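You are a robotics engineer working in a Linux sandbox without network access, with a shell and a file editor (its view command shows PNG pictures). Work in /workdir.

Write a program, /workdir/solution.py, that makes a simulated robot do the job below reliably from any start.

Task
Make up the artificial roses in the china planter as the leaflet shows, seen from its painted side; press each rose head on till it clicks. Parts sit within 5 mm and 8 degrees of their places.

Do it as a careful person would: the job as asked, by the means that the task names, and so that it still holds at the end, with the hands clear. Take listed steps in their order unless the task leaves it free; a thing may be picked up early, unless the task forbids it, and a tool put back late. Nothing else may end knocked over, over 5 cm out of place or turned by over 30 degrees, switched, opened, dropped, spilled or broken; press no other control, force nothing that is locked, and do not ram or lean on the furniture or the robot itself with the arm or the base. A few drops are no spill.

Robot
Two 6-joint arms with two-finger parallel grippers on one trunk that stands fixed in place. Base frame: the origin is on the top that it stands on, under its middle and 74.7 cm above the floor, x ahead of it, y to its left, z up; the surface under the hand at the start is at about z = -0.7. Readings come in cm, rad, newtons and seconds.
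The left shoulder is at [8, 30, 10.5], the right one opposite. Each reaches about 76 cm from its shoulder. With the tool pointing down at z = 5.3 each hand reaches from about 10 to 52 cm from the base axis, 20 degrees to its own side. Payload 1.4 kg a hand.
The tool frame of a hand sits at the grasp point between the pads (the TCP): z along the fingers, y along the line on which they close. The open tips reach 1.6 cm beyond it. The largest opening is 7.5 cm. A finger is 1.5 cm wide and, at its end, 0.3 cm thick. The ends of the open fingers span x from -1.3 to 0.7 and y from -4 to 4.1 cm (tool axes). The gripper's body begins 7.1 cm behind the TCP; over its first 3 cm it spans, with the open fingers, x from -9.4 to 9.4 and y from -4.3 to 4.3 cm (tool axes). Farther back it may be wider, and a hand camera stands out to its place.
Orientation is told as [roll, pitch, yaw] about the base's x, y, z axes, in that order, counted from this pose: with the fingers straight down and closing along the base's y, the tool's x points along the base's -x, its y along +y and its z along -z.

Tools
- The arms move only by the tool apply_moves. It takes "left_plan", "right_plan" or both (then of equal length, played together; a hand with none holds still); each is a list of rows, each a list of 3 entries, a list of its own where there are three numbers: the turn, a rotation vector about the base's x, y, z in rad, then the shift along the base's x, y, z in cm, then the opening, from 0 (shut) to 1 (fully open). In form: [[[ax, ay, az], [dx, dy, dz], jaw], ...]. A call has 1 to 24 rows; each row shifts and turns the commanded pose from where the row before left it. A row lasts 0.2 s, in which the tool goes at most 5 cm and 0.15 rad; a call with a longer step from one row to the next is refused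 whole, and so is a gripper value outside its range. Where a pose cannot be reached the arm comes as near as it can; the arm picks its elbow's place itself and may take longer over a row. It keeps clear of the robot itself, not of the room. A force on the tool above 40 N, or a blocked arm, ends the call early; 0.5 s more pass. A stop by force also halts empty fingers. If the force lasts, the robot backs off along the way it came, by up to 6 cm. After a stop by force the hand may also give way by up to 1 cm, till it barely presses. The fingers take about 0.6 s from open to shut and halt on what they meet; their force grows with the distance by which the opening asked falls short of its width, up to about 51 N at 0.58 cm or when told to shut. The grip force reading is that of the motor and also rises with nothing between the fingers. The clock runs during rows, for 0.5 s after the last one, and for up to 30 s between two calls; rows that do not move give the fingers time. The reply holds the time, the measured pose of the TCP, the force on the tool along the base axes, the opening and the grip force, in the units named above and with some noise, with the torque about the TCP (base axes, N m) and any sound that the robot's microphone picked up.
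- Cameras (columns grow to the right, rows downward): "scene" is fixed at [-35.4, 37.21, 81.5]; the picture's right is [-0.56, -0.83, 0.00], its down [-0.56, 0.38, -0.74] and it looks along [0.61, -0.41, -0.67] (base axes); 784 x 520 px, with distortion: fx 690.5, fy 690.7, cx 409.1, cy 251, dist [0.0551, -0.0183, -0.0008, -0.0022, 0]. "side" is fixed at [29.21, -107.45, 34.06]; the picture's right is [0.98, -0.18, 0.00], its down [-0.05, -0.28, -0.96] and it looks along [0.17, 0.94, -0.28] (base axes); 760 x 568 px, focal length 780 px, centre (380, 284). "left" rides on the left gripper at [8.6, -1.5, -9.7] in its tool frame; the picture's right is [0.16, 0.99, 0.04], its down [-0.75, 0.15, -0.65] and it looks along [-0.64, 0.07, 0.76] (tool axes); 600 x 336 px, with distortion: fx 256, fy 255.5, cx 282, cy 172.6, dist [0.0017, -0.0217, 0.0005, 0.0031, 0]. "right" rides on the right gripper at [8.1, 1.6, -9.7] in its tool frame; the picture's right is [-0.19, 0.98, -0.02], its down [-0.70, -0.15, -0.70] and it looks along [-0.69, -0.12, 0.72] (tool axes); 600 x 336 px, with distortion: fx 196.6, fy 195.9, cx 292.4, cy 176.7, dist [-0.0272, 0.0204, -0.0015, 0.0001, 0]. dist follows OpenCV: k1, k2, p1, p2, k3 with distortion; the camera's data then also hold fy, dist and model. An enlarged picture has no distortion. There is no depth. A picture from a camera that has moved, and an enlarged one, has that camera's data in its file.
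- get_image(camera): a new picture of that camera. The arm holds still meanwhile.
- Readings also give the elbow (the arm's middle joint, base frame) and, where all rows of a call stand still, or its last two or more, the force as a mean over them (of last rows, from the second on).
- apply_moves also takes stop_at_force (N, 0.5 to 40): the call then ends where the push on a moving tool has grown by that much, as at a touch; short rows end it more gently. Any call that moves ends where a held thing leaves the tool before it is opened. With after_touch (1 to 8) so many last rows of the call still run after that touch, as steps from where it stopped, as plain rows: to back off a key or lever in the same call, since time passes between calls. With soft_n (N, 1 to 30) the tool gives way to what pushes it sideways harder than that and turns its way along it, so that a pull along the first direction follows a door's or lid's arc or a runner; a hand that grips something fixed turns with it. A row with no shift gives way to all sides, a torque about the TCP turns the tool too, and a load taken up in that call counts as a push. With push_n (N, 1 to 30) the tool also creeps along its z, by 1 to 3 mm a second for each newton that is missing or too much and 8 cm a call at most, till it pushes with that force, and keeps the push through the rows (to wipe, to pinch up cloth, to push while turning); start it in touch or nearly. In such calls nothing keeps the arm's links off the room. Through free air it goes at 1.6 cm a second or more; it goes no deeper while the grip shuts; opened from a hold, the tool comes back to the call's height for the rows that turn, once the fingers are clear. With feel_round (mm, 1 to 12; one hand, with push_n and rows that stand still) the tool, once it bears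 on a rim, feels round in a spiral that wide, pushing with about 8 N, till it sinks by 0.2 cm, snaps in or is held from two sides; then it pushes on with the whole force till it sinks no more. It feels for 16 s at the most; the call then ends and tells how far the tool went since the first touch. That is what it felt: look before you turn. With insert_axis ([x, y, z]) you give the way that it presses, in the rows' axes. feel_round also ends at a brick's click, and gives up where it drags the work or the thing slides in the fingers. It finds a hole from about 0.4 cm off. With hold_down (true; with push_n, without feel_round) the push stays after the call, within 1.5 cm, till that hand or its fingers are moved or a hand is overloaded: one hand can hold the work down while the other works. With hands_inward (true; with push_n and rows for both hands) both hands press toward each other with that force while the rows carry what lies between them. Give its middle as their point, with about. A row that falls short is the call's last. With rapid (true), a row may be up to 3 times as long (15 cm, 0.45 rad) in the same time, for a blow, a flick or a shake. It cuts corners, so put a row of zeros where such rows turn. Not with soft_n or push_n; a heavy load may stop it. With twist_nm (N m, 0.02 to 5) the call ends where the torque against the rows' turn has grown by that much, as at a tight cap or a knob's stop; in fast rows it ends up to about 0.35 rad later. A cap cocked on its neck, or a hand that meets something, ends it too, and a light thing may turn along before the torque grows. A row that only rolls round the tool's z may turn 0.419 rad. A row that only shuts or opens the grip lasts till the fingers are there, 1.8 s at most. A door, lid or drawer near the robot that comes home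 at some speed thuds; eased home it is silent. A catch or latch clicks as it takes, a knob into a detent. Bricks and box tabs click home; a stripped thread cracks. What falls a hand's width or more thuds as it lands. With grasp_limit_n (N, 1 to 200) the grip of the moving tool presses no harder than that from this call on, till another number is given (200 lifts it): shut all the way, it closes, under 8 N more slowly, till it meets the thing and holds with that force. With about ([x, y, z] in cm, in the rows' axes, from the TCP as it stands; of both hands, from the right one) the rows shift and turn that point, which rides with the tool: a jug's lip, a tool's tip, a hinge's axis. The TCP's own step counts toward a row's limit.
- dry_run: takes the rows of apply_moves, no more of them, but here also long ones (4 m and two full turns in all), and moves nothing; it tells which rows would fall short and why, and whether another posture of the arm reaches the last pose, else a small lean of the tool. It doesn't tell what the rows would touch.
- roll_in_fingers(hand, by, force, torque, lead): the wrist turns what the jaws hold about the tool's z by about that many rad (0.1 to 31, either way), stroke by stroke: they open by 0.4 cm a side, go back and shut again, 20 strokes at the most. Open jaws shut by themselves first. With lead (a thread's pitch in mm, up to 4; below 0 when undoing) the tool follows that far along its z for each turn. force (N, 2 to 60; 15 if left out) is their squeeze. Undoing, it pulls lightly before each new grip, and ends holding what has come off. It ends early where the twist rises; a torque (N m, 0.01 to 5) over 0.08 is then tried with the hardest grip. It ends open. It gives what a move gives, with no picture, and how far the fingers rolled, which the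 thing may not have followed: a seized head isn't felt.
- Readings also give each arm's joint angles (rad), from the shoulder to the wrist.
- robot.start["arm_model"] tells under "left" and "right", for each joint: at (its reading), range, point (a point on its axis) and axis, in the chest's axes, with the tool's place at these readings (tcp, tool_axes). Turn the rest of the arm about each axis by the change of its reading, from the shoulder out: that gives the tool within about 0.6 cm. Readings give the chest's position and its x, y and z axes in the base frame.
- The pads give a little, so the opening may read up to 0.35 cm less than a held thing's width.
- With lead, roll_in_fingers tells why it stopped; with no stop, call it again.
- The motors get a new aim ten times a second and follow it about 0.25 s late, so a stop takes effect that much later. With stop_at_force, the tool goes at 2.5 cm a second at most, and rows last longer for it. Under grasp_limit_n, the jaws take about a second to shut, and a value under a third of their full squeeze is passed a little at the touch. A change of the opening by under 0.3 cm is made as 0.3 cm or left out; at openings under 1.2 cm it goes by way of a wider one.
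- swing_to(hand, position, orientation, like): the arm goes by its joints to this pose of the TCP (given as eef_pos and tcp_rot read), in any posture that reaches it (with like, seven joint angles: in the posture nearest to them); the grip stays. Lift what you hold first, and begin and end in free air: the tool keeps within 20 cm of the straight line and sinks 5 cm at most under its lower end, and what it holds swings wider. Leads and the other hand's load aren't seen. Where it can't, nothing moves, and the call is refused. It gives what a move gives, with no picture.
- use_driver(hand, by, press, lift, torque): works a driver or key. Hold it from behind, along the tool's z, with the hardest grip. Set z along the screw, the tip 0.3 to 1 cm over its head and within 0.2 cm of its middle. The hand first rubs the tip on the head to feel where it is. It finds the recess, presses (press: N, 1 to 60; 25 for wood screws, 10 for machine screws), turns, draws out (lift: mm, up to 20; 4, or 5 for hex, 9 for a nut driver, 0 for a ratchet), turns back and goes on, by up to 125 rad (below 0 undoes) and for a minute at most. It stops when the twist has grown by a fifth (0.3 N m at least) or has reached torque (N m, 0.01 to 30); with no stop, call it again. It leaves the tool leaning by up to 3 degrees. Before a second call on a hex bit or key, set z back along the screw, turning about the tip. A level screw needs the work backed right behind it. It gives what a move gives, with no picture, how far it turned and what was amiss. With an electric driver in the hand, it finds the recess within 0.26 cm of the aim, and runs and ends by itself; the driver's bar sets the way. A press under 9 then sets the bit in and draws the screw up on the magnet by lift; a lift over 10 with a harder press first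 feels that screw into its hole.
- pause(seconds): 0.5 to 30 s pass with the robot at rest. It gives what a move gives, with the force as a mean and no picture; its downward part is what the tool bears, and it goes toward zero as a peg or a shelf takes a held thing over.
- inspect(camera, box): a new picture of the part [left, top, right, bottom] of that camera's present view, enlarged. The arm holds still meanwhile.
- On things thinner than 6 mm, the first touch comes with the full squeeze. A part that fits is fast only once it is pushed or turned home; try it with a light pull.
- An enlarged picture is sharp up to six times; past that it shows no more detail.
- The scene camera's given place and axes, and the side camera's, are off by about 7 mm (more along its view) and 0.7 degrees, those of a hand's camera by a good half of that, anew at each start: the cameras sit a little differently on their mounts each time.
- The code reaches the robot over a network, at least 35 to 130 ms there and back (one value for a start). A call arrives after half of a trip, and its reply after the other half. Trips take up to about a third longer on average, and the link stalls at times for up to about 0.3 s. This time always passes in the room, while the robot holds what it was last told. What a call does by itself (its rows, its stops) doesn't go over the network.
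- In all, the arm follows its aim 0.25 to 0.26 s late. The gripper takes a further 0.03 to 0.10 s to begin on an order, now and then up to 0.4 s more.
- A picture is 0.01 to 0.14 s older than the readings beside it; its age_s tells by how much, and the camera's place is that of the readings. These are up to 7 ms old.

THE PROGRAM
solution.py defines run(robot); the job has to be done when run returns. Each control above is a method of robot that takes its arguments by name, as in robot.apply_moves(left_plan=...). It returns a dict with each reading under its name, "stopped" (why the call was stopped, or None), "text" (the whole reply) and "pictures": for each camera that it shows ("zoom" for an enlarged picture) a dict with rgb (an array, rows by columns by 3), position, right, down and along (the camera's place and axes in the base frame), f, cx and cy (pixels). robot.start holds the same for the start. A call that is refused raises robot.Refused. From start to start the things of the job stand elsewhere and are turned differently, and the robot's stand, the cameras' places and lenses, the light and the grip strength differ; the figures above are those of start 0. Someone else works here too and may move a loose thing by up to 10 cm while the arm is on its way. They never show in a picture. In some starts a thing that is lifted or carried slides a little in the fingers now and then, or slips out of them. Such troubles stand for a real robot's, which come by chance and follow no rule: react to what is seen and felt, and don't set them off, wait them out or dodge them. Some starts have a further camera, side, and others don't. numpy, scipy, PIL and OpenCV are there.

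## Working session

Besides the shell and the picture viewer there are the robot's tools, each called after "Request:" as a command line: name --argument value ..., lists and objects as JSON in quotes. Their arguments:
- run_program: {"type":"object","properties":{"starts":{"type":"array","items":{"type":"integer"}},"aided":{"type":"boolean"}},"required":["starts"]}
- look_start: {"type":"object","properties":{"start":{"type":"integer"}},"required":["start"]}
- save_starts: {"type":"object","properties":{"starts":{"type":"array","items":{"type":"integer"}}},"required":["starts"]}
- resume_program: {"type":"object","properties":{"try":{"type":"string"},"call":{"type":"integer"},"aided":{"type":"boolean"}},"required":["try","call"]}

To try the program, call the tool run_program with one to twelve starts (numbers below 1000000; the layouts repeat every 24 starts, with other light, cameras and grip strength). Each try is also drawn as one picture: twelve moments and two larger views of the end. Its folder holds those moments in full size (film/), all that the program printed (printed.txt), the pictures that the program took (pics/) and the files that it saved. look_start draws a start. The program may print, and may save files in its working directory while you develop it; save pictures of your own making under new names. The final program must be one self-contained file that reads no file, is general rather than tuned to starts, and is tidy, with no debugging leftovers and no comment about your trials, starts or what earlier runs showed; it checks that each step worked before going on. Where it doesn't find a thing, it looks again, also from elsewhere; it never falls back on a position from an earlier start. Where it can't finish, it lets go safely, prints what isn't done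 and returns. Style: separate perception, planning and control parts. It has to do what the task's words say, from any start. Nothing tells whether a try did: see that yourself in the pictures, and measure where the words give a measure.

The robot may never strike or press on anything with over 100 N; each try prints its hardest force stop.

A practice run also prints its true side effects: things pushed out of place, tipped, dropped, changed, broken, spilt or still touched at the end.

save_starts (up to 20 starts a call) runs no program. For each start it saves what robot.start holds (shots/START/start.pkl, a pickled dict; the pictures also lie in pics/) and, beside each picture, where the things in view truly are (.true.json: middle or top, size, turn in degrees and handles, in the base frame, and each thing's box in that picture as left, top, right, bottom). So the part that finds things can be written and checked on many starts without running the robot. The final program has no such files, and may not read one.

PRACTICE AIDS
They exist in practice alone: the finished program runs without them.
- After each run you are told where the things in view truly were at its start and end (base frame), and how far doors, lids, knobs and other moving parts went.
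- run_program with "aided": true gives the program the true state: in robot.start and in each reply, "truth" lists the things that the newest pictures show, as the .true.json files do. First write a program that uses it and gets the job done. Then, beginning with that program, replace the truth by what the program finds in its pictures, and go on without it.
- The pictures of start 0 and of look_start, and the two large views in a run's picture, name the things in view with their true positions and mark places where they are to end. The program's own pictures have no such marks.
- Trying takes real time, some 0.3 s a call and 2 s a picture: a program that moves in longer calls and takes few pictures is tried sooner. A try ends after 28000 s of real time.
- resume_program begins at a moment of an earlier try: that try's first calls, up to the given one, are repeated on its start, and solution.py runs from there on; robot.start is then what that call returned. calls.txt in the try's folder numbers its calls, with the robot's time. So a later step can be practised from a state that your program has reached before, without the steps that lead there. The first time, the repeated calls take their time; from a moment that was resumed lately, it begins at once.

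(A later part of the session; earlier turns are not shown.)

```bash
cd /workdir && cat src/32_fit.py src/40_space.py
```

```text
# ---- Fitting the parts' shapes to pictures ----

def doubt(shift, height=None, tilt=0.0, turn=0.0, scale=0.0):
    """How far a part may be from where it is believed to be: turns about x, y, z, shifts, and scale."""
    return np.array([tilt, tilt, turn, shift, shift, shift if height is None else height, scale]) + 1e-4


def displace(part, change, pivot):
    part.pose = turned(part.pose, rot_exp(change[:3]), pivot)
    part.pose = shifted(part.pose, change[3:6] + change[6] * (part.foot - pivot))
    part.scale *= 1 + change[6]


def near_sight(wedges, eye, part, margin):
    """Those wedges that may stand between the eye and a part."""
    line = np.linspace(part.middle, eye, 30)
    reach = length(part.extent() - part.middle).max() + margin + 1.5
    return [planes for planes in wedges if (line @ planes[:, :3].T - planes[:, 3]).max(1).min() < reach]


class Patch:
    """The piece of one view that shows one part, with its edges and colours worked out."""

    def __init__(self, view, part, palette, wedges):
        self.view, self.part, self.wedges = view, part, wedges
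        self.detail = view.pixels_per_cm(part.middle)
        level = blur(np.log(view.rgb.astype(np.float32) + 14), 1.1)
        self.slope = [cv2.Sobel(level, cv2.CV_32F, *order, scale=0.125) for order in ((1, 0), (0, 1))]
        xx, yy, xy = ((self.slope[i] * self.slope[j]).sum(2) for i, j in ((0, 0), (1, 1), (0, 1)))
        strongest = cv2.dilate(xx + yy, np.ones((5, 5), np.uint8)) + 0.022 ** 2
        masks = [palette.mask(view, colour) for colour in part.shape.clouds]
        self.maps = np.dstack([(xx - yy) / strongest, 2 * xy / strongest, masks[0], masks[-1]])

    def edges(self):
        """The part's edge points that this view should show, and their normals in the picture."""
        part, view = self.part, self.view
        points, tangents = part.shape.edges(apply(inverse(part.pose), view.eye) / part.scale)
        points, ahead = part.at(points), part.at(points + 0.01 * tangents)
        shown = view.shows(points, 3, self.wedges + part.wedges())
        return points[shown], unit(view.project(ahead[shown]) - view.project(points[shown]))[:, ::-1] * [1, -1]

    def outline(self, corners, width):
        """Pairs of points just inside and just outside the outline of one of the part's pieces."""
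        view, corners = self.view, self.part.at(corners)
        loop = corners[cv2.convexHull(np.float32(view.project(corners)), returnPoints=False)[:, 0]]
        loop = np.vstack([loop, loop[0]])
        steps = np.diff(loop, axis=0)
        along = np.r_[0, np.cumsum(length(steps))]
        marks = np.linspace(0, along[-1], 2 + int(along[-1] / (1.5 * self.part.shape.spacing)))[:-1]
        side = np.clip(np.searchsorted(along, marks, "right") - 1, 0, len(steps) - 1)
        points = loop[side] + unit(steps)[side] * (marks - along[side])[:, None]
        out = width * unit(np.cross(steps[side], points - view.eye))
        free = np.isinf(first_hit(view.eye, unit(points + out - view.eye), None, self.part.wedges()))
        free &= view.shows(points, 0, self.wedges) & view.shows(points + out, 0, self.wedges)
        return (points - 0.6 * out)[free], (points + 0.6 * out)[free]

    def clouds(self):
        clouds = [self.part.at(cloud) for cloud in self.part.shape.clouds.values()]
        return [cloud[self.view.shows(cloud, 0, self.wedges + self.part.wedges())] for cloud in clouds]

    def probes(self, width):
        """Points and their weights on the maps; a part that is where it is thought to be scores high."""
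        points, normals = self.edges()
        twice, gain = 2 * bearing(normals), math.hypot(1, width * self.detail) / (len(points) + 12)
        probes = [np.c_[points, gain * np.cos(twice), gain * np.sin(twice), np.zeros((len(points), 2))]]
        colours, regions = list(self.part.shape.clouds), [(cloud, k, 0.3) for k, cloud in enumerate(self.clouds())]
        for colour, corners in self.part.shape.pieces:
            inside, outside = self.outline(corners, width + 0.12)
            regions += [(inside, colours.index(colour), 1.0), (outside, colours.index(colour), -1.0)]
        total = 10 + sum(len(points) * max(weight, 0) for points, _, weight in regions)
        for points, channel, weight in regions:
            probes.append(np.c_[points, np.tile(np.eye(4)[2 + channel] * 2 * weight / total, (len(points), 1))])
        probes = np.float32(np.vstack(probes))
        return probes[:, :3], probes[:, 3:]

    def cover(self):
        """How much of the part should show here, and how much of that has its colour."""
        cloud = self.clouds()[-1]
        if not len(cloud):
            return 0.0, 0.0
        cloud = cloud + 0.2 * (self.part.middle - cloud) * (self.part.kind == "rose")
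        count = len(list(self.part.shape.clouds.values())[-1]) / 2
        return len(cloud) / count, sample(self.maps[..., 3], self.view.project(cloud)[None]).sum() / count

    def edge_strength(self, pixels, normals, offsets):
        """How sharply the colour changes across the model's edges, at some offsets from them."""
        places = pixels[:, None] + offsets[:, None] * normals[:, None]
        dx, dy = (sample(slope, places) for slope in self.slope)
        nx, ny = normals.T[:, :, None, None]
        return np.maximum(length(dx * nx + dy * ny) - 1.5 * length(dy * nx - dx * ny), 0)

    def match(self, shift, window):
        """Finds the part's edges in the picture, all moved alike by up to window cm from shift pixels.

        Gives the model's points, their normals, where each was found, and how well.
        """
        points, normals = self.edges()
        if len(points) < 5:
            return np.zeros((0, 3)), np.zeros((0, 2)), np.zeros((0, 2)), np.zeros(0)
        pixels = self.view.project(points) + shift
        slack, window = max(1.2, (0.03 + 0.08 * self.part.shape.spacing) * self.detail), window * self.detail
        half = int(1.5 * window + 3 * slack) + 2
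        offsets = np.arange(-half, half + 1)
        strength = self.edge_strength(pixels, normals, offsets)
        peaks = (strength >= ndimage.maximum_filter1d(strength, 3)) * strength ** 2 / (strength ** 2 + 0.018 ** 2)
        smooth = ndimage.gaussian_filter1d(peaks, 0.7 * slack)
        moves = grid(*[np.linspace(-window, window, 2 * int(window) + 3)] * 2)
        rows = np.arange(len(points))
        votes = smooth[rows, np.rint(moves @ normals.T).astype(int) + half].sum(1)
        expected = normals @ moves[np.argmax(votes * np.exp(-0.25 * (length(moves) / window) ** 2))]
        worth = peaks * np.exp(-0.5 * ((offsets - expected[:, None]) / (1.5 * slack)) ** 2)
        best = (worth * strength ** 0.3)[:, 1:-1].argmax(1) + 1
        found = offsets[best] + peak_offset(*(strength[rows, best + step] for step in (-1, 0, 1)))
        return points, normals, pixels + found[:, None] * normals, worth[rows, best]


def patches(part, views, palette, wedges, margin, detail):
    cuts = [view.cut(part.extent(), margin + 2.2, detail) for view in views]
    return [cut and Patch(cut, part, palette, near_sight(wedges, cut.eye, part, margin)) for cut in cuts]


def search_pose(part, seen, spread, pivot=None):
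    """Moves a part, within spread, to where the patches bear it out best. Gives the score."""
    pivot = part.middle if pivot is None else pivot
    size = length(part.extent() - pivot).max()
    reach = max(spread[3:6].max(), 0.7 * size * spread[:3].max())
    total, root, score = np.zeros(7), np.diag(spread), 0.0
    for stage, width in enumerate([w for w in (0.7, 0.35, 0.2) if w < 0.6 * reach] + [0.12, 0.1]):
        tests = [(patch.view, blur(patch.maps, width * patch.detail), *patch.probes(width)) for patch in seen]
        mean = np.zeros(7)
        for count in (300 if stage else 1200, 250, 200):
            tries = mean + RANDOM.normal(size=(count, 7)) @ root.T
            turns = rot_exp(tries[:, :3]) * (1 + tries[:, 6, None, None])
            scores = -0.012 * (((total + tries) / spread) ** 2).sum(1)
            for view, maps, points, weights in tests:
                if len(points):
                    moved = apply(pose(turns, pivot + tries[:, 3:6]), points - pivot)
                    scores += sample(maps, view.project(moved)).reshape(count, -1) @ weights.ravel() / len(tests)
            best = tries[np.argsort(-scores)[:20]]
            mean, score = np.average(best, 0, np.linspace(1, 0, 20) ** 2), scores.max()
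            root = np.linalg.cholesky(1.3 * np.cov(best.T) + np.diag(0.04 * spread) ** 2)
        displace(part, mean, pivot)
        total, pivot = total + mean, pivot + mean[3:6]
    return score


def fit_edges(parts, seen, spreads, pivot=None, drift=0.15):
    """Fits parts to their edges. seen holds each part's patches; each view may be off by drift cm as a whole.

    Gives the share of each part's edges found in each view, and the covariance of all parts' changes.
    """
    count = len(seen[0])
    pivots = [part.middle if pivot is None else pivot for part in parts]
    prior = np.r_[np.concatenate(spreads), np.full(2 * count, drift)] ** -2.0
    total, first = np.zeros(len(prior)), 7 * len(parts)
    for window in (0.22, 0.08, 0.03):
        rows, misses, weights, noise, owners = [], [], [], [], []
        for (i, j), patch in np.ndenumerate(np.array(seen, object)):
            if patch is None:
                continue
            view, drifts = patch.view, slice(first + 2 * j, first + 2 * j + 2)
            detail = view.pixels_per_cm(pivots[0])
            points, normals, found, worth = patch.match(total[drifts] * detail, window)
            local = apply(inverse(view.camera), points)
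            pull = np.c_[normals, -(normals * local[:, :2]).sum(1) / local[:, 2]] * view.f / local[:, 2:]
            pull, lever = pull @ view.camera[:3, :3].T / detail, points - pivots[i]
            rows.append(np.zeros((len(points), len(prior))))
            rows[-1][:, 7 * i:7 * i + 7] = np.c_[np.cross(lever, pull), pull, (lever * pull).sum(1)]
            rows[-1][:, drifts] = normals
            misses.append((((found - view.project(points)) / detail - total[drifts]) * normals).sum(1))
            weights.append(worth)
            noise += [0.02 + 0.06 * parts[i].shape.spacing + 0.4 / detail] * len(points)
            owners += [i * count + j] * len(points)
        if not owners:
            return np.zeros((len(parts), count)), np.diag(1 / prior)
        rows, misses, weights, noise = np.vstack(rows), np.concatenate(misses), np.concatenate(weights), np.array(noise)
        step = np.zeros(len(prior))
        for tolerance in (8, 3, 1.5, 1, 1):
            trust = weights / (1 + ((misses - rows @ step) / (tolerance * noise)) ** 2) / (1.5 * noise) ** 2
            normal = rows.T * trust @ rows + np.diag(prior)
            step = np.linalg.solve(normal, rows.T * trust @ misses - prior * total)
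        for i, part in enumerate(parts):
            displace(part, step[7 * i:7 * i + 7], pivots[i])
            pivots[i] = pivots[i] + step[7 * i + 3:7 * i + 6]
        total += step
    agree = (weights > 0.25) & (np.abs(misses - rows @ step) < 1.5 * noise)
    found, sought = (np.bincount(owners, values, len(parts) * count) for values in (agree, None))
    return (found / (sought + 3)).reshape(len(parts), count), np.linalg.inv(normal)


# =============================================================================================
# Planning
# =============================================================================================

FINGER_COUNT = 2 * len(FINGER_BALLS)
LINK_COUNT = len(UPPER_ARM_BALLS) + len(FOREARM_BALLS)
JOINT_LEVER = np.array([45.0, 40.0, 35.0, 25.0, 20.0, 14.0])     # cm that the hand travels for a rad
TRAVEL_MARGIN = 2.5


class Space:
    """The room that one arm has: solids, a floor, the rest of the robot, and what the hand carries."""

    def __init__(self, arm, solids, floor, others, opening, load=None):
        self.chain, self.mount, self.floor, self.others = arm.chain, arm.mount, floor, others
        self.opening, self.load = opening, np.zeros((0, 4)) if load is None else load
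        frames = inverse(np.array([place for place, _, _ in solids]))
        self.axes = np.float32(frames[:, :3, :3].transpose(2, 1, 0).reshape(3, -1))
        self.origins = np.float32(frames[:, :3, 3].T.ravel())
        self.halves = np.float32([half for _, half, _ in solids]).T.ravel()
        self.radii = np.float32([radius for _, _, radius in solids])

    def distance(self, points):
        """Distance from points to the nearest solid."""
        beyond = np.abs(np.float32(points.reshape(-1, 3)) @ self.axes + self.origins) - self.halves
        beyond = np.maximum(beyond, 0).reshape(len(beyond), 3, -1) ** 2
        return (np.sqrt(beyond[:, 0] + beyond[:, 1] + beyond[:, 2]) - self.radii).min(1).reshape(points.shape[:-1])

    def gaps(self, q):
        """For each posture: the gap round the arm, that under its fingers, and that round its load."""
        links = self.chain.links(q)
        centres, radii = arm_balls(links, self.opening, self.mount)
        gap, height = self.distance(centres) - radii, centres[..., 2] - radii - self.floor
        height[:, :len(UPPER_ARM_BALLS)] = gap[:, :2] = np.inf
        gap = np.minimum(gap, self.robot_gap(centres, radii, LINK_COUNT))
        arm = np.minimum(gap.min(1), height[:, :-FINGER_COUNT].min(1))
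        load = np.full(len(q), np.inf)
        if len(self.load):
            points, radii = apply(links[-1], self.load[:, :3]), self.load[:, 3]
            both = np.concatenate([centres[:, :LINK_COUNT], points], 1)
            own = self.robot_gap(both, np.r_[np.zeros(LINK_COUNT), radii], LINK_COUNT)[:, LINK_COUNT:]
            load = np.minimum(np.minimum(self.distance(points), points[..., 2] - self.floor) - radii, own).min(1)
        return arm, height[:, -FINGER_COUNT:].min(1), load

    def robot_gap(self, centres, radii, first):
        """Gap to the mast and the other arm and, from ball number first on, to this arm's foot and upper arm."""
        gap = length(centres[..., :2]) - np.where(centres[..., 2] < 9 + radii, 5.0, 2.5)
        if len(self.others):
            apart = cdist(centres.reshape(-1, 3), self.others[:, :3]) - self.others[:, 3] - 1.0
            gap = np.minimum(gap, apart.min(1).reshape(gap.shape))
        hand = centres[:, first:]
        foot = length(np.maximum(np.abs(hand - self.chain.foot * [1, 1, 0]) - [2.2, 9.0, 3.5], 0)) - 3.0
        shoulder, bone = centres[:, :1], centres[:, len(UPPER_ARM_BALLS) - 1, None] - centres[:, :1]
        along = np.clip(((hand - shoulder) * bone).sum(-1, keepdims=True) / UPPER_ARM ** 2, 0, 1)
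        gap[:, first:] = np.minimum(gap[:, first:], np.minimum(foot, length(hand - shoulder - along * bone) - 4.6))
        return gap - radii

    def clearance(self, q):
        return np.min(self.gaps(np.atleast_2d(q)), axis=0)


def travel(a, b):
    return length((a - b) * JOINT_LEVER)


def plan_path(space, start, goal):
    """Joint waypoints from start to goal that keep clear, or None. The margin tapers off at tight ends."""
    ends = np.array([start, goal])
    tools, tight = space.chain.forward(ends), np.minimum(space.clearance(ends), TRAVEL_MARGIN)

    def fits(q):
        away = np.stack([travel(q, start), travel(q, goal)], 1)
        needed = np.minimum((tight - 0.25 + 0.13 * np.maximum(away - 2, 0)).min(1), TRAVEL_MARGIN)
        return (space.clearance(q) >= needed) & (space.chain.is_usual(q, -0.05) | (away.min(1) < 5))

    def passes(a, b):
        q = np.linspace(a, b, 3 + int(travel(a, b) / 1.5))
        return fits(q[2::5]).all() and fits(q).all()

    if passes(start, goal):
        return [goal]
    nodes, verdicts = ends, {}
    for count in (12, 40, 120):
        shifts = RANDOM.normal([0, 0, 7], [5, 5, 5], (count, 2, 3)) * RANDOM.uniform(0.3, 1.5, (count, 2, 1))
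        raised = space.chain.solve(shifted(tools, shifts))[0].reshape(-1, 6)
        between = start + RANDOM.uniform(-0.1, 1.1, (2 * count, 1)) * (goal - start)
        between += RANDOM.normal([0, -0.45, 0, 0, 0, 0], [0.15, 0.35, 0.3, 0.3, 0.2, 0.2], between.shape)
        fresh = np.clip(np.vstack([raised, between]), space.chain.low + 0.1, space.chain.high - 0.06)
        fresh = fresh[space.chain.is_usual(fresh, 0.05)]
        nodes = np.vstack([nodes, fresh[fits(fresh)]])
        costs = travel(nodes[:, None], nodes[None]) + 10.0
        for (i, j), good in verdicts.items():
            costs[i, j] = costs[j, i] = costs[i, j] * good
        for _ in range(150):
            before, route = dijkstra(costs, indices=0, return_predecessors=True)[1], [1]
            if before[1] < 0:
                break
            while route[0] != 0:
                route.insert(0, before[route[0]])
            for i, j in zip(route, route[1:]):
                if (i, j) not in verdicts:
                    verdicts[i, j] = passes(nodes[i], nodes[j])
                if not verdicts[i, j]:
                    costs[i, j] = costs[j, i] = 0
                    break
            else:
                return list(nodes[route[1:]])
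    return None


def postures_facing(arm, eyes, points, opening, share=1.0, sway=0.45):
    """Random postures with the camera at the eyes and the points in its picture, clear of the fingers."""
    toward = points.mean(0) - eyes
    count, axis = len(eyes), arm.mount[:3, 2]
    tilt = np.arctan2(length(toward[:, :2]), -toward[:, 2]) - math.atan2(-axis[0], axis[2])
    R = tool_rotation(bearing(toward) + RANDOM.normal(0, sway, count), tilt + RANDOM.uniform(-0.25, 0.6, count))
    R = R @ rot_z(RANDOM.normal(0, 0.6 * sway, count))
    tools = pose(R, eyes - R @ arm.mount[:3, 3])
    q, room = arm.chain.solve(tools)
    kept = np.flatnonzero(room > 0.08)
    local = apply(inverse(tools[kept]), points).reshape(-1, 3)
    lens = View(arm.lens, arm.mount, None, PALM_BALLS, finger_wedges(np.eye(4), opening))
    kept = kept[lens.shows(local, 12).reshape(len(kept), len(points)).mean(1) >= share]
    return kept, q[kept]


def plan_calibration(space, arm, sheet, count):
    """Postures that show the leaflet and tell the most about the arm's errors, in a short tour."""
    points = apply(sheet, SHEET_POINTS)
    eyes = RANDOM.uniform([5, -15, space.floor + 3], [45, 50, 60], (6000, 3)) * [1, SIDE[arm.hand], 1]
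    eyes = eyes[angle_between(points.mean(0) - eyes, sheet[:3, 2]) < 0.95]
    q = postures_facing(arm, eyes, points, space.opening, 0.75, 0.8)[1][:600]
    q = q[space.clearance(q) > TRAVEL_MARGIN]
    effects = []
    for posture in q:
        links = arm.chain.links(posture)
        camera = links[-1] @ arm.mount
        R, lever = camera[:3, :3], points.mean(0) - camera[:3, 3]
        mount = np.block([[np.cross(R.T, lever).T * 0.007, R * 0.4], [R * 0.007, np.zeros((3, 3))]])
        effect = np.c_[jacobian(links, points.mean(0)) * 0.03, mount, np.diag([1, 1, 1, 0.02, 0.02, 0.02])]
        effects.append(effect / np.repeat([0.08, 0.002], 3)[:, None])
    effects, known, chosen = np.array(effects), np.eye(18), []
    for _ in range(min(count, len(q))):
        gain = np.linalg.slogdet(np.eye(6) + effects @ np.linalg.inv(known) @ effects.transpose(0, 2, 1))[1]
        gain[chosen] = -1
        chosen.append(int(gain.argmax()))
        known = known + effects[chosen[-1]].T @ effects[chosen[-1]]
    return tour(arm.joints, q[chosen])


def tour(start, postures):
    left, order = list(postures), [start]
    while left:
        order.append(left.pop(int(np.argmin(travel(np.array(left), order[-1])))))
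    return order[1:]


def plan_survey(spaces, arms, cells, wedges, count):
    """High postures for both arms from which every cell is seen well, from several sides."""
    options = []
    for arm, space in zip(arms, spaces):
        q = RANDOM.uniform([-1.9, -1.0, 0.6, 0.2, -0.7, -1.9], [1.9, 0.7, 2.0, 1.45, 0.7, 1.9], (900, 6))
        tools = arm.chain.forward(q)
        cameras = tools @ arm.mount
        good = ((cameras[:, 2, 2] < -0.3) & (cameras[:, 2, 3] < space.floor + 26) & (np.abs(tools[:, :2, 3]) < 58).all(1)
                & arm.chain.is_usual(q, 0.08))
        good[good] = space.clearance(q[good]) > TRAVEL_MARGIN
        for posture, tool, camera in zip(q[good], tools[good], cameras[good]):
            palm = np.c_[apply(tool, PALM_BALLS[:, :3]), PALM_BALLS[:, 3]]
            view = View(arm.lens, camera, None, np.vstack([STAND_BALLS, palm]), finger_wedges(tool, space.opening))
            rays = cells - view.eye
            worth = view.shows(cells, 10, wedges) * np.clip(1.7 - length(rays) / 55, 0, 1) * -unit(rays)[:, 2]
            options.append((arm, posture, worth, unit(rays)))
    covered, chosen = np.zeros(len(cells)), []
    novelty = np.array([worth for _, _, worth, _ in options])
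    for _ in range(count):
        best = int((np.exp(-covered) - np.exp(-covered - novelty)).sum(1).argmax())
        covered, chosen = covered + novelty[best], chosen + [options[best]]
        for row, (_, _, _, rays) in zip(novelty, options):
            row *= np.where(options[best][2] > 0.2, np.clip(length(rays - options[best][3]) / 0.4, 0.2, 1), 1)
    return [tour(arm.joints, [posture for owner, posture, _, _ in chosen if owner is arm]) for arm in arms]


def plan_watch(space, arm, points, wedges, beside, elevation):
    """A posture from which the arm's camera sees the points, from another side than the eyes beside do.

    elevation is the range of angles at which it may look down. Gives the posture's merit too.
    """
    middle, count = points.mean(0), 9000
    up, away = RANDOM.uniform(*elevation, count), RANDOM.uniform(11 + length(points - middle).max(), 60, count)
    rays = heading(RANDOM.uniform(-math.pi, math.pi, count)) * np.cos(up)[:, None] + np.sin(up)[:, None] * UP
    eyes, merit = middle + rays * away[:, None], -np.maximum(away - 22, 0) / 50
    if len(beside):
        apart = np.min([np.abs(np.sin(bearing(rays) - bearing(eye - middle))) for eye in beside], axis=0)
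        merit += 1.5 * np.minimum(apart, 0.95)
    kept, q = postures_facing(arm, eyes, points, space.opening)
    merit = merit[kept] - travel(q, arm.joints) / 300
    order = np.argsort(-merit)[:500]
    order = order[space.clearance(q[order]) > TRAVEL_MARGIN] if len(order) else order
    best = -np.inf, None
    blockers = np.vstack([space.others[:-FINGER_COUNT], STAND_BALLS])
    for k in order[:80]:
        if merit[k] <= best[0]:
            break
        lines = points - eyes[kept[k]]
        hidden = (first_hit(eyes[kept[k]], unit(lines), blockers, wedges) < length(lines) - 0.3).mean()
        if hidden < 0.7 and merit[k] - 2 * hidden > best[0]:
            best = merit[k] - 2 * hidden, q[k]
    return best
```

```bash
cd /workdir && cat src/60_arm.py src/65_station.py dev/hook.py dev/L.py dev/close.py dev/ed.py dev/b.sh exp/s3.py
```

```text
# =============================================================================================
# Control
# =============================================================================================

FRICTION_BAND = np.array([5.0, 11.0, 12.0, 12.5, 10.0, 5.5]) / 1000   # a joint trails its aim by this
JOINT_STIFFNESS = np.array([80.0, 80.0, 80.0, 10.0, 10.0, 10.0])      # N m per rad
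AIM_TRIES = grid(*[np.linspace(-1, 1, 9)] * 3)
AIM_SCATTER = grid(*[(-0.05, 0.05)] * 3)


class Arm:
    """Moves one arm in calibrated coordinates, allowing for its friction, play and sag."""

    def __init__(self, robot, hand):
        self.robot, self.hand, self.motors = robot, hand, MOTORS[hand]
        self.band, self.play = np.array([-FRICTION_BAND, FRICTION_BAND]), np.zeros(6)
        self.jaw, self.read, self.heard = 1.0, None, ""
        self.take_reading(robot.start)
        self.aim = self.motors.forward(self.read)
        self.lens = robot.start["pictures"][hand]
        axes = rot_exp(rot_log(np.c_[self.lens["right"], self.lens["down"], self.lens["along"]]))
        self.given_mount = inverse(self.aim) @ pose(axes, self.lens["position"])
        self.adopt(Calibration(hand, self.given_mount))

    def adopt(self, calibration):
        self.chain, self.mount = calibration.chain, calibration.mount
        self.bias, self.backlash = calibration.bias, calibration.backlash

    def take_reading(self, reply):
        rotation = Rotation.from_euler("xyz", reply[self.hand + "_tcp_rot"]).as_matrix() @ TOOL_DOWN
        q = self.motors.solve(pose(rotation, reply[self.hand + "_eef_pos"]))[0]
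        a, side = reply[self.hand + "_joint angles"], SIDE[self.hand]
        coarse = np.array([-side * a[0], a[1], a[3], a[4], -side * (a[5] - math.pi / 2), -side * a[6]])
        q = q if np.abs(q - coarse).max() < 0.05 else coarse
        if self.read is not None:
            self.play = np.clip(self.play + (q - self.read) / np.maximum(self.backlash, 1e-5), -1, 1)
        self.read = q
        self.width = float(reply[self.hand + "_gripper_width"])
        self.force = np.array(reply[self.hand + "_wrist_force"], float)

    @property
    def joints(self):
        return self.read + self.bias(self.read) + sag(self.read) - self.backlash * self.play

    @property
    def pose(self):
        return self.chain.forward(self.joints)

    def balls(self):
        return np.column_stack(arm_balls(self.chain.links(self.joints), self.width, self.mount))

    def motor_angles(self, q):
        return q - self.bias(q) - sag(q)

    def lead(self):
        """How far each joint's aim lies ahead of its reading."""
        return self.motors.solve(self.aim)[0] - self.read

    def send(self, aims, **options):
        """Plays a list of aims for the tool, one row each."""
        for first in range(0, len(aims), 24):
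            rows, aim = [], self.aim
            for T in aims[first:first + 24]:
                turn = np.round(rot_log(T[:3, :3] @ aim[:3, :3].T), 3)
                shift = np.round(T[:3, 3] - aim[:3, 3], 2)
                aim = pose(rot_exp(turn) @ aim[:3, :3], aim[:3, 3] + shift)
                rows.append([turn.tolist(), shift.tolist(), self.jaw])
            try:
                reply = self.robot.apply_moves(**{self.hand + "_plan": rows}, **options)
            except self.robot.Refused as refusal:
                raise Trouble(f"a move of the {self.hand} arm was refused: {refusal}") from refusal
            self.aim = aim
            self.take_reading(reply)
            self.heard += " " + str(reply.get("heard", ""))
            if reply["stopped"] or any("out of reach" in key for key in reply):
                self.aim = self.motors.forward(self.read)
                raise Trouble(f"the {self.hand} arm stopped short: {reply['stopped'] or 'out of reach'}")

    def rows_along(self, corners, speed):
        """Aims for a run through motor angles that eases in and out."""
        fine = np.vstack([np.linspace(a, b, 3 + int(np.abs(b - a).max() / 0.05))[:-1]
                          for a, b in zip(corners, corners[1:])] + [corners[-1]])
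        change = np.diff(self.motors.forward(fine), axis=0)
        effort = np.max([length(change[:, :3, 3]) / 4.4, np.abs(np.diff(fine, axis=0)).max(1) / 0.2,
                         np.linalg.norm(change[:, :3, :3], axis=(1, 2)) / math.sqrt(2) / 0.135], axis=0)
        along = np.r_[0, np.cumsum(effort + 1e-6)] / speed
        pace = np.r_[0.5, np.ones(math.ceil(along[-1]) - 1), 0.5]
        marks = np.cumsum(pace) / pace.sum() * along[-1]
        rows = np.array([np.interp(marks, along, fine[:, j]) for j in range(6)]).T
        return list(self.motors.forward(np.clip(rows, JOINT_LOW + 0.012, JOINT_HIGH - 0.012)))

    def follow(self, path, speed=1.0, smooth=False):
        """Runs through joint-space waypoints, resting at each unless they lie on a smooth line."""
        corners = [self.motors.solve(self.aim)[0]] + [self.motor_angles(q) for q in path]
        aims = []
        for run in [corners] if smooth else zip(corners, corners[1:]):
            aims += self.rows_along(run, speed)
            aims.append(aims[-1])
        self.band += 0.3 * (np.array([-FRICTION_BAND, FRICTION_BAND]) - self.band)
        self.send(aims)

    def glide(self, target, speed=0.3):
        """Moves the tool to a pose on a straight line, each joint's aim leading by its friction."""
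        start = self.pose
        shares = np.linspace(0, 1, 5)[:, None]
        turn = rot_log(target[:3, :3] @ start[:3, :3].T)
        line = pose(rot_exp(shares * turn) @ start[:3, :3], start[:3, 3] + shares * (target[:3, 3] - start[:3, 3]))
        q, room = self.chain.solve(line)
        if room[1:].min() < -0.05:
            raise Trouble(f"a straight move of the {self.hand} arm is out of reach")
        steps = np.diff(q, axis=0)
        self.follow(np.vstack([q[0] + 0.1 * steps[0], q[1:]])
                    + 0.8 * FRICTION_BAND * np.tanh(np.vstack([steps[0], steps]) / 0.002), speed, smooth=True)

    def slide(self, shift, pace=1.0):
        """Shifts the aim along a straight line, pace cm a row."""
        count = max(1, math.ceil(length(shift) / pace))
        self.send([shifted(self.aim, shift * (k + 1) / count) for k in range(count)])

    def nudge(self, shift, point=(0, 0, 0), weights=(1, 1, 0.5), pace=0.6):
        """Shifts a point of the tool, picking the aim that gets it there through the joints' friction."""
        links = self.motors.links(self.read)
        response = jacobian(links, apply(links[-1], point))[:3]
        to_joints = np.linalg.inv(jacobian(links, links[-1][:3, 3]))[:, :3]
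        lead, before, best = self.lead(), self.read, np.array(shift, float)
        for reach in (1.2, 0.35, 0.1, 0.03):
            tries = best + reach * AIM_TRIES
            leads = lead + (tries[:, None] + AIM_SCATTER) @ to_joints.T
            steps = leads - np.clip(leads, *self.band)
            slack = np.clip(steps, -self.backlash * (1 + self.play), self.backlash * (1 - self.play))
            misses = ((steps - slack) @ response.T - shift) * weights
            cost = (misses ** 2).sum(2).mean(1) + 1e-5 * (((leads - steps) / FRICTION_BAND) ** 2).sum(2).mean(1)
            best = tries[np.argmin(cost)]
        self.slide(best, pace)
        lead, step = self.lead(), self.read - before
        for row, sign in enumerate((-1, 1)):
            at_edge = (sign * step > 0.002 + 2 * self.backlash) | (sign * lead > sign * self.band[row])
            limits = np.sort([sign * 0.1 * FRICTION_BAND, sign * 2.2 * FRICTION_BAND], axis=0)
            self.band[row] = np.clip(self.band[row] + 0.5 * at_edge * (lead - self.band[row]), *limits)

    def settle(self, target, point=(0, 0, 0), across=0.05, height=0.12, tries=6):
        """Brings a point of the tool to a place, within the given errors if it can."""
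        for attempt in range(tries):
            miss = target - apply(self.pose, point)
            if length(miss[:2]) < across * (1 + 0.1 * attempt) and abs(miss[2]) < height:
                return True
            if attempt and length(self.force) > 9:
                break
            self.nudge(miss, point, (1, 1, min(1.0, 1.3 * across / height)))
        return False

    def set_opening(self, width, force=None, rows=3):
        self.jaw = float(np.clip(width / FULL_OPENING, 0, 1))
        self.send([self.aim] * rows, **({"grasp_limit_n": float(force)} if force else {}))

    def photograph(self, points=None, margin=0.0):
        """An undistorted picture from the hand's camera, enlarged round the points if some are given."""
        lens = View(self.lens, self.pose @ self.mount)
        low, high = np.zeros(2), lens.size
        if points is not None:
            pixels = np.clip(lens.project(points), 0, lens.size)
            span = (np.ptp(pixels, axis=0) + 2 * margin * lens.pixels_per_cm(points.mean(0))) / lens.size
            span = np.clip(span.max(), 1 / 6, 1) * lens.size
            low = np.clip((pixels.min(0) + pixels.max(0) - span) / 2, 0, lens.size - span)
            high = low + span
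        return self.robot.inspect(camera=self.hand, box=[round(v) for v in (*low, *high)])["pictures"]["zoom"]


TALLEST_THING = 20.5
WORK_AREA = np.array([[-8.0, -76.0], [80.0, 74.0]])


class Station:
    """Both arms and what is known of the table: moves safely, and looks."""

    def __init__(self, robot):
        self.robot = robot
        self.arms = [Arm(robot, hand) for hand in SIDE]
        self.fixtures = {"leaflet": (pose(position=(80, 0, 0)), (30, 60, 29), 0.0)}
        self.floor, self.parts = TALLEST_THING, []

    def other(self, arm):
        return self.arms[self.arms[0] is arm]

    def space(self, arm, opening=None, without=(), load=None, others=None):
        solids = [*self.fixtures.values(), *(part.solid() for part in self.parts if part not in without)]
        others = self.other(arm).balls() if others is None else others
        return Space(arm, solids, self.floor, others, arm.width if opening is None else opening, load)

    def wedges(self, without=()):
        """What blocks the sight: the fingers, the fixtures and the parts."""
        return ([wedge for arm in self.arms for wedge in finger_wedges(arm.pose, arm.width)]
                + [solid_wedge(solid) for name, solid in self.fixtures.items() if name != "wall"]
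                + [wedge for part in self.parts if part not in without for wedge in part.wedges()])

    def view(self, arm, points=None, margin=0.0):
        balls = np.vstack([STAND_BALLS] + [each.balls()[:-FINGER_COUNT] for each in self.arms])
        return View(arm.photograph(points, margin), arm.pose @ arm.mount, arm.hand, balls, self.wedges(self.parts))

    def move(self, arm, q, speed=1.0, **how):
        path = plan_path(self.space(arm, **how), arm.joints, q)
        if path is None:
            raise Trouble(f"no free way for the {arm.hand} arm")
        arm.follow(path, speed)

    def visit(self, arm, postures):
        """Goes to each of the postures that it can get to."""
        for q in postures:
            try:
                self.move(arm, q)
            except Trouble as trouble:
                note("skipped", trouble)
                continue
            yield q

    def park(self, arm):
        arm.jaw = 0.0
        self.move(arm, np.array([0.25 * SIDE[arm.hand], -0.55, 1.45, 1.35, 0, 0]))

    def rise(self):
        """Lifts both hands straight up over everything, leaning them no more than the reach demands."""
        for arm in self.arms:
            start, path = arm.pose, []
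            axis = np.cross(unit(start[:3, 3] - arm.chain.foot), UP)
            leans = rot_exp(np.linspace(0, 1, 21)[:, None] * unit(axis)) @ start[:3, :3]
            for height in np.linspace(start[2, 3] + 1, TALLEST_THING + 5, 8):
                q, room = arm.chain.solve(pose(leans, np.r_[start[:2, 3], height]))
                path.append(q[np.argmax(np.minimum(room, 0.05))])
            arm.follow(path, 0.7, smooth=True)
            arm.jaw = 0.0

    def overview(self, cells, count):
        """Pictures of some cells of the table from high up, in tiles."""
        for arm in self.arms:
            self.park(arm)
        spaces, views = [self.space(arm, 0.0) for arm in self.arms], []
        for space in spaces:
            space.floor = TALLEST_THING
        wedges = self.wedges()[8:]
        for arm, postures in zip(self.arms, plan_survey(spaces, self.arms, cells, wedges, count)):
            for _ in self.visit(arm, postures):
                lens = View(arm.lens, arm.pose @ arm.mount, None, arm.balls())
                shown = cells[lens.shows(cells, 0, wedges)]
                tiles = (lens.project(shown) > lens.size / 2) @ [1, 2]
                views += [self.view(arm, shown[tiles == tile], 3.0) for tile in range(4) if (tiles == tile).sum() > 3]
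            self.park(arm)
        return views

    def look_at(self, points, margin, elevation, beside=(), without=(), arms=None):
        """Takes the arm that is better placed for it to where it sees the points. Gives its view."""
        wedges = self.wedges(without)
        plans = [(*plan_watch(self.space(arm, 0.0), arm, points, wedges, beside, elevation), arm)
                 for arm in arms or self.arms]
        for _, q, arm in sorted(plans, key=lambda plan: -plan[0]):
            arm.jaw = 0.0
            for _ in self.visit(arm, [] if q is None else [q]):
                return self.view(arm, points, margin)
        return None


class LeafletReader:
    """Finds the leaflet, and calibrates both arms on views of it."""

    def __init__(self, station):
        self.station, self.size = station, 1.0
        self.sightings, self.postures, self.flats = [], [], {hand: [] for hand in SIDE}
        self.sheet, self.reference = self.find()
        self.model = flatten(blur(self.reference, 1.3), np.linalg.inv(sheet_raster(SHEET_DETAIL)), 4)
        station.fixtures.update(leaflet=leaflet_solid(self.sheet, 1.0, 5.0), wall=wall_solid(self.sheet, []))

    def find(self):
        """The sheet's rough pose, and a flattened picture of it."""
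        planes = [sheet_pose(np.array([x, y, 13.0]), facing)
                  for x, y, facing in grid(np.arange(54, 92, 3.5), [-18, 0, 18], np.arange(-0.8, 0.81, 0.16))]
        for out, turn in ((16, 0.3), (20, 0.0), (24, 0.6)):
            found = []
            for arm in self.station.arms:
                side = SIDE[arm.hand]
                self.station.move(arm, arm.chain.solve(pose(tool_rotation(-side * turn, 0.8), (40, side * out, 28)))[0])
                view = self.station.view(arm)
                score, homography = search_sheet(view, planes, 14.0)
                if score > 0.25:
                    sheet = sheet_from_homography(view, homography)
                    view = self.station.view(arm, apply(sheet, SHEET_POINTS), 5.0)
                    found.append((*align_sheet(view, sheet_to_picture(view, sheet), sheet_layout(4)), view))
            score, homography, view = max(found, key=lambda item: item[0], default=(0, None, None))
            if score > 0.55:
                sheet = sheet_from_homography(view, homography)
                return sheet, flatten(view.rgb, sheet_to_picture(view, sheet), SHEET_DETAIL).mean(2)
        raise Trouble("the leaflet was not found")

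    def sight(self, arm):
        sheet = self.sheet @ np.diag([self.size, self.size, 1, 1])
        view = self.station.view(arm, apply(sheet, SHEET_POINTS), 3.0)
        _, homography = search_sheet(view, [sheet @ pose(position=(0, 0, depth)) for depth in (-6, -3, 0, 3, 6)], 8.0)
        if homography is None:
            return
        pairs = match_sheet(view, align_sheet(view, homography, self.model)[1], self.reference)
        if pairs is not None:
            self.sightings.append((view, *pairs))
            self.postures.append((arm.hand, arm.read + sag(arm.read), arm.play))
            self.flats[arm.hand].append(flatten(view.rgb, cv2.findHomography(*pairs)[0], SHEET_DETAIL))

    def calibrate(self, count):
        """Takes about count more views with each hand, and fits the arms to all views so far."""
        station = self.station
        for arm in station.arms:
            wanted = len(self.flats[arm.hand]) + count
            for _ in range(3):
                missing = wanted - len(self.flats[arm.hand])
                if missing >= 2:
                    for _ in station.visit(arm, plan_calibration(station.space(arm), arm, self.sheet, missing)):
                        self.sight(arm)
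            station.park(arm)
        if min(map(len, self.flats.values())) < 4:
            raise Trouble("the leaflet could not be seen well enough")
        mounts = {arm.hand: arm.given_mount for arm in station.arms}
        fitted, self.sheet, self.size = calibrate(self.postures, true_sheet_poses(self.sightings), mounts, self.sheet)
        for arm in station.arms:
            arm.adopt(fitted[arm.hand])
        station.fixtures.update(leaflet=leaflet_solid(self.sheet, self.size, 0.8),
                                wall=wall_solid(self.sheet, station.parts))


import pickle, time
np.set_printoptions(precision=2, suppress=True, linewidth=220)
_T0 = time.time(); TRUTH = []
def note(*a):
    print(f"[{time.time()-_T0:.0f}|{time.process_time():.0f}|{Spy.calls}]", *[round(float(v), 2) if isinstance(v, (float, np.floating)) else v for v in a], file=open("notes.txt", "a"))
def pack(v):
    d = {k: x for k, x in v.__dict__.items() if k != "maps"}; d["rgb"] = cv2.imencode(".png", d["rgb"])[1]; return d
class Spy:
    calls = 0
    def __init__(s, r): s.r = r; s.start = r.start; s.Refused = r.Refused; s.eat(r.start)
    def eat(s, reply):
        for t in reply.pop("truth", None) or []:
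            t["call"] = Spy.calls
            TRUTH[:] = [u for u in TRUTH if not (u["name"] == t["name"] and (np.linalg.norm(np.subtract(u["centre"], t["centre"])) < 2 or not any(k in t["name"] for k in ("short", "medium", "pair"))))] + [t]
    def __getattr__(s, name):
        def call(**k):
            Spy.calls += 1; reply = getattr(s.r, name)(**k); s.eat(reply); return reply
        return call
def true_part(t):
    n = t["name"].replace("china ", "").replace("stem block", "block").replace("flower ", "").replace(" pair", "").replace(" head", "")
    if n not in SHAPES: return None
    sh = SHAPES[n]; ext = np.ptp(sh.corners, axis=0)
    sc = t["size"][2] / (2 * sh.bulk[0]) if "stem" in n else max(t["size"][:2]) / {"planter": 26.5, "block": 25.1, "leaf": 11.1}.get(n, 4.7)
    R = rot_z(np.radians(t["yaw"] + 90 * (n == "leaf")))
    p = Part(n, pose(R, np.array(t["centre"]) - UP * t["size"][2] / 2), sc); p.t = t; return p
import sys,pickle,json,glob,os,time
sys.path.insert(0,'/workdir/dev'); os.chdir('/workdir')
from mont import mont
for _f in sorted(glob.glob('/workdir/src/*.py'))+['dev/hook.py']: exec(compile(open(_f).read(),_f,'exec'))
def note(*a): print(*[round(float(v),2) if isinstance(v,(float,np.floating)) else v for v in a])
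def unpack(d):
    v=View.__new__(View); v.maps={}; v.__dict__.update(d); v.rgb=cv2.imdecode(d['rgb'],1); return v
def loadlog(run):
    D=pickle.load(open(f'runs/{run}/log.pkl','rb')); D['views']=[unpack(d) for d in D['views']]
    D['close']=[(t,[unpack(d) for d in V]) for t,V in D.get('close',[])]; return D
def save(ims,cols,f='/tmp/m.png'): cv2.imwrite(f,mont([np.ascontiguousarray(i[...,::-1]) for i in ims],cols))
def truth(s):
    th={}
    for f in glob.glob(f'shots/{s}/pics/*.true.json'):
        for t in json.load(open(f))['things']: th[(t['name'],tuple(t['centre']))]=t
    return list(th.values())
def draw(v,parts,col=(255,0,255),im=None):
    im=v.rgb.copy() if im is None else im
    for p in parts:
        P=p.at(p.shape.edges(apply(inverse(p.pose),v.eye)/p.scale)[0]); P=P[v.shows(P,0,p.wedges())]
        for u in v.project(P): cv2.circle(im,tuple(int(k) for k in np.round(u*8)),7,col,-1,cv2.LINE_AA,3)
        if p.kind=='rose': cv2.polylines(im,[cv2.convexHull(v.project(p.at(revolved(*PETALS))).astype(np.int32))],True,col,1)
    return im
exec(open('dev/L.py').read())
runs=sorted(os.path.basename(d) for d in glob.glob('runs/02[67]*'))
def setup(r):
    D=loadlog(r); pal=Palette({h:paper_white(f) for h,f in D['flats'].items()},D['views']); return D,pal
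def fitall(r,kinds):
    D,pal=setup(r); parts=[true_part(t) for t,V in D['close']]; out=[]
    for p,(t,V) in zip(parts,D['close']):
        if not V or p.kind not in kinds: continue
        W=[w for o in parts if o is not p for w in o.wedges()]; m0=p.middle; s0=p.scale; t0=time.time()
        big=p.kind in('planter','block')
        sp={'stem':doubt(.5,.6,.04),'leaf':doubt(.7,.6,.06,.1),'rose':doubt(.7,.6,.02)}.get(p.kind,doubt(.8,.6,.01,.06,.04))
        sc=search_pose(p,[x for x in patches(p,V,pal,W,1.5,8 if big else 12) if x],sp); m1=p.middle
        S=patches(p,V,pal,W,.3,16 if big else 35)
        sup,cov=fit_edges([p],[S],[np.minimum(sp,doubt(.3,.3,.06,.06,.02))]) if p.kind!='rose' else (np.zeros((1,1)),0)
        out.append((p,V,m0,m1,s0,sc,sup[0],np.array([x.cover() for x in S if x]),time.time()-t0,S))
    return out
import glob
def F(k): return glob.glob(f'/workdir/src/{k}*.py')[0] if k[0].isdigit() else k
def sub(f,a,b,n=1):
    f=F(f); s=open(f).read(); assert a in s,(f,a); open(f,'w').write(s.replace(a,b) if n==0 else s.replace(a,b,n))
def between(f,a,b,new):
    f=F(f); s=open(f).read(); i=s.index(a); j=s.index(b,i+1) if b else len(s); open(f,'w').write(s[:i]+new+s[j:])
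#!/bin/sh
cd /workdir; python3 dev/build.py src/*.py dev/hook.py "$@" && python3 -m py_compile solution.py
def run(robot):
    st=Station(Spy(robot)); st.rise(); L=LeafletReader(st); L.calibrate(7); note('cal')
    cells = grid(*[np.arange(low + 4, high, 5.0) for low, high in WORK_AREA.T], [2.0])
    cells=cells[(np.min([length((cells-a.chain.foot)[:,:2]) for a in st.arms],0)<72)]
    views=st.overview(cells,14); note('surveyed',len(views))
    st.parts=[p for p in map(true_part,TRUTH) if p]; note(len(st.parts))
    st.floor=min(p.foot[2] for p in st.parts if p.kind in('planter','block'))
    F=np.array([p.foot for p in st.parts if p.kind=='stem']); d=np.linalg.svd(F-F.mean(0))[2][0]
    st.fixtures['rack']=(pose(rot_z(bearing(d)),np.r_[F.mean(0)[:2],st.floor+1.9]),(11,2,1.9),.5)
    st.fixtures['wall']=wall_solid(L.sheet,st.parts)
    L.calibrate(4); C=[]
    for p in st.parts:
        V=[]
        for el in {'stem':((.1,.7),)*2,'rose':((.6,1.3),(.1,.45),(.1,.7))}.get(p.kind,((.6,1.2),(.3,.9))):
            v=st.look_at(p.extent(),3.,el,[v.eye for v in V],[p])
            if v: V.append(v)
        note(p.name,[(v.hand,round(length(v.eye-p.middle))) for v in V]); C.append((p.t,[pack(v) for v in V]))
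    for a in st.arms: st.park(a)
    pickle.dump(dict(views=[pack(v) for v in views],close=C,T=TRUTH,fixtures=st.fixtures,flats={h:np.median(f,0).astype(np.uint8) for h,f in L.flats.items()},sheet=(L.sheet,L.size),arms={a.hand:(a.chain.foot,a.chain.offsets,a.mount,{k:v for k,v in a.lens.items()}) for a in st.arms}),open('log.pkl','wb'))
```

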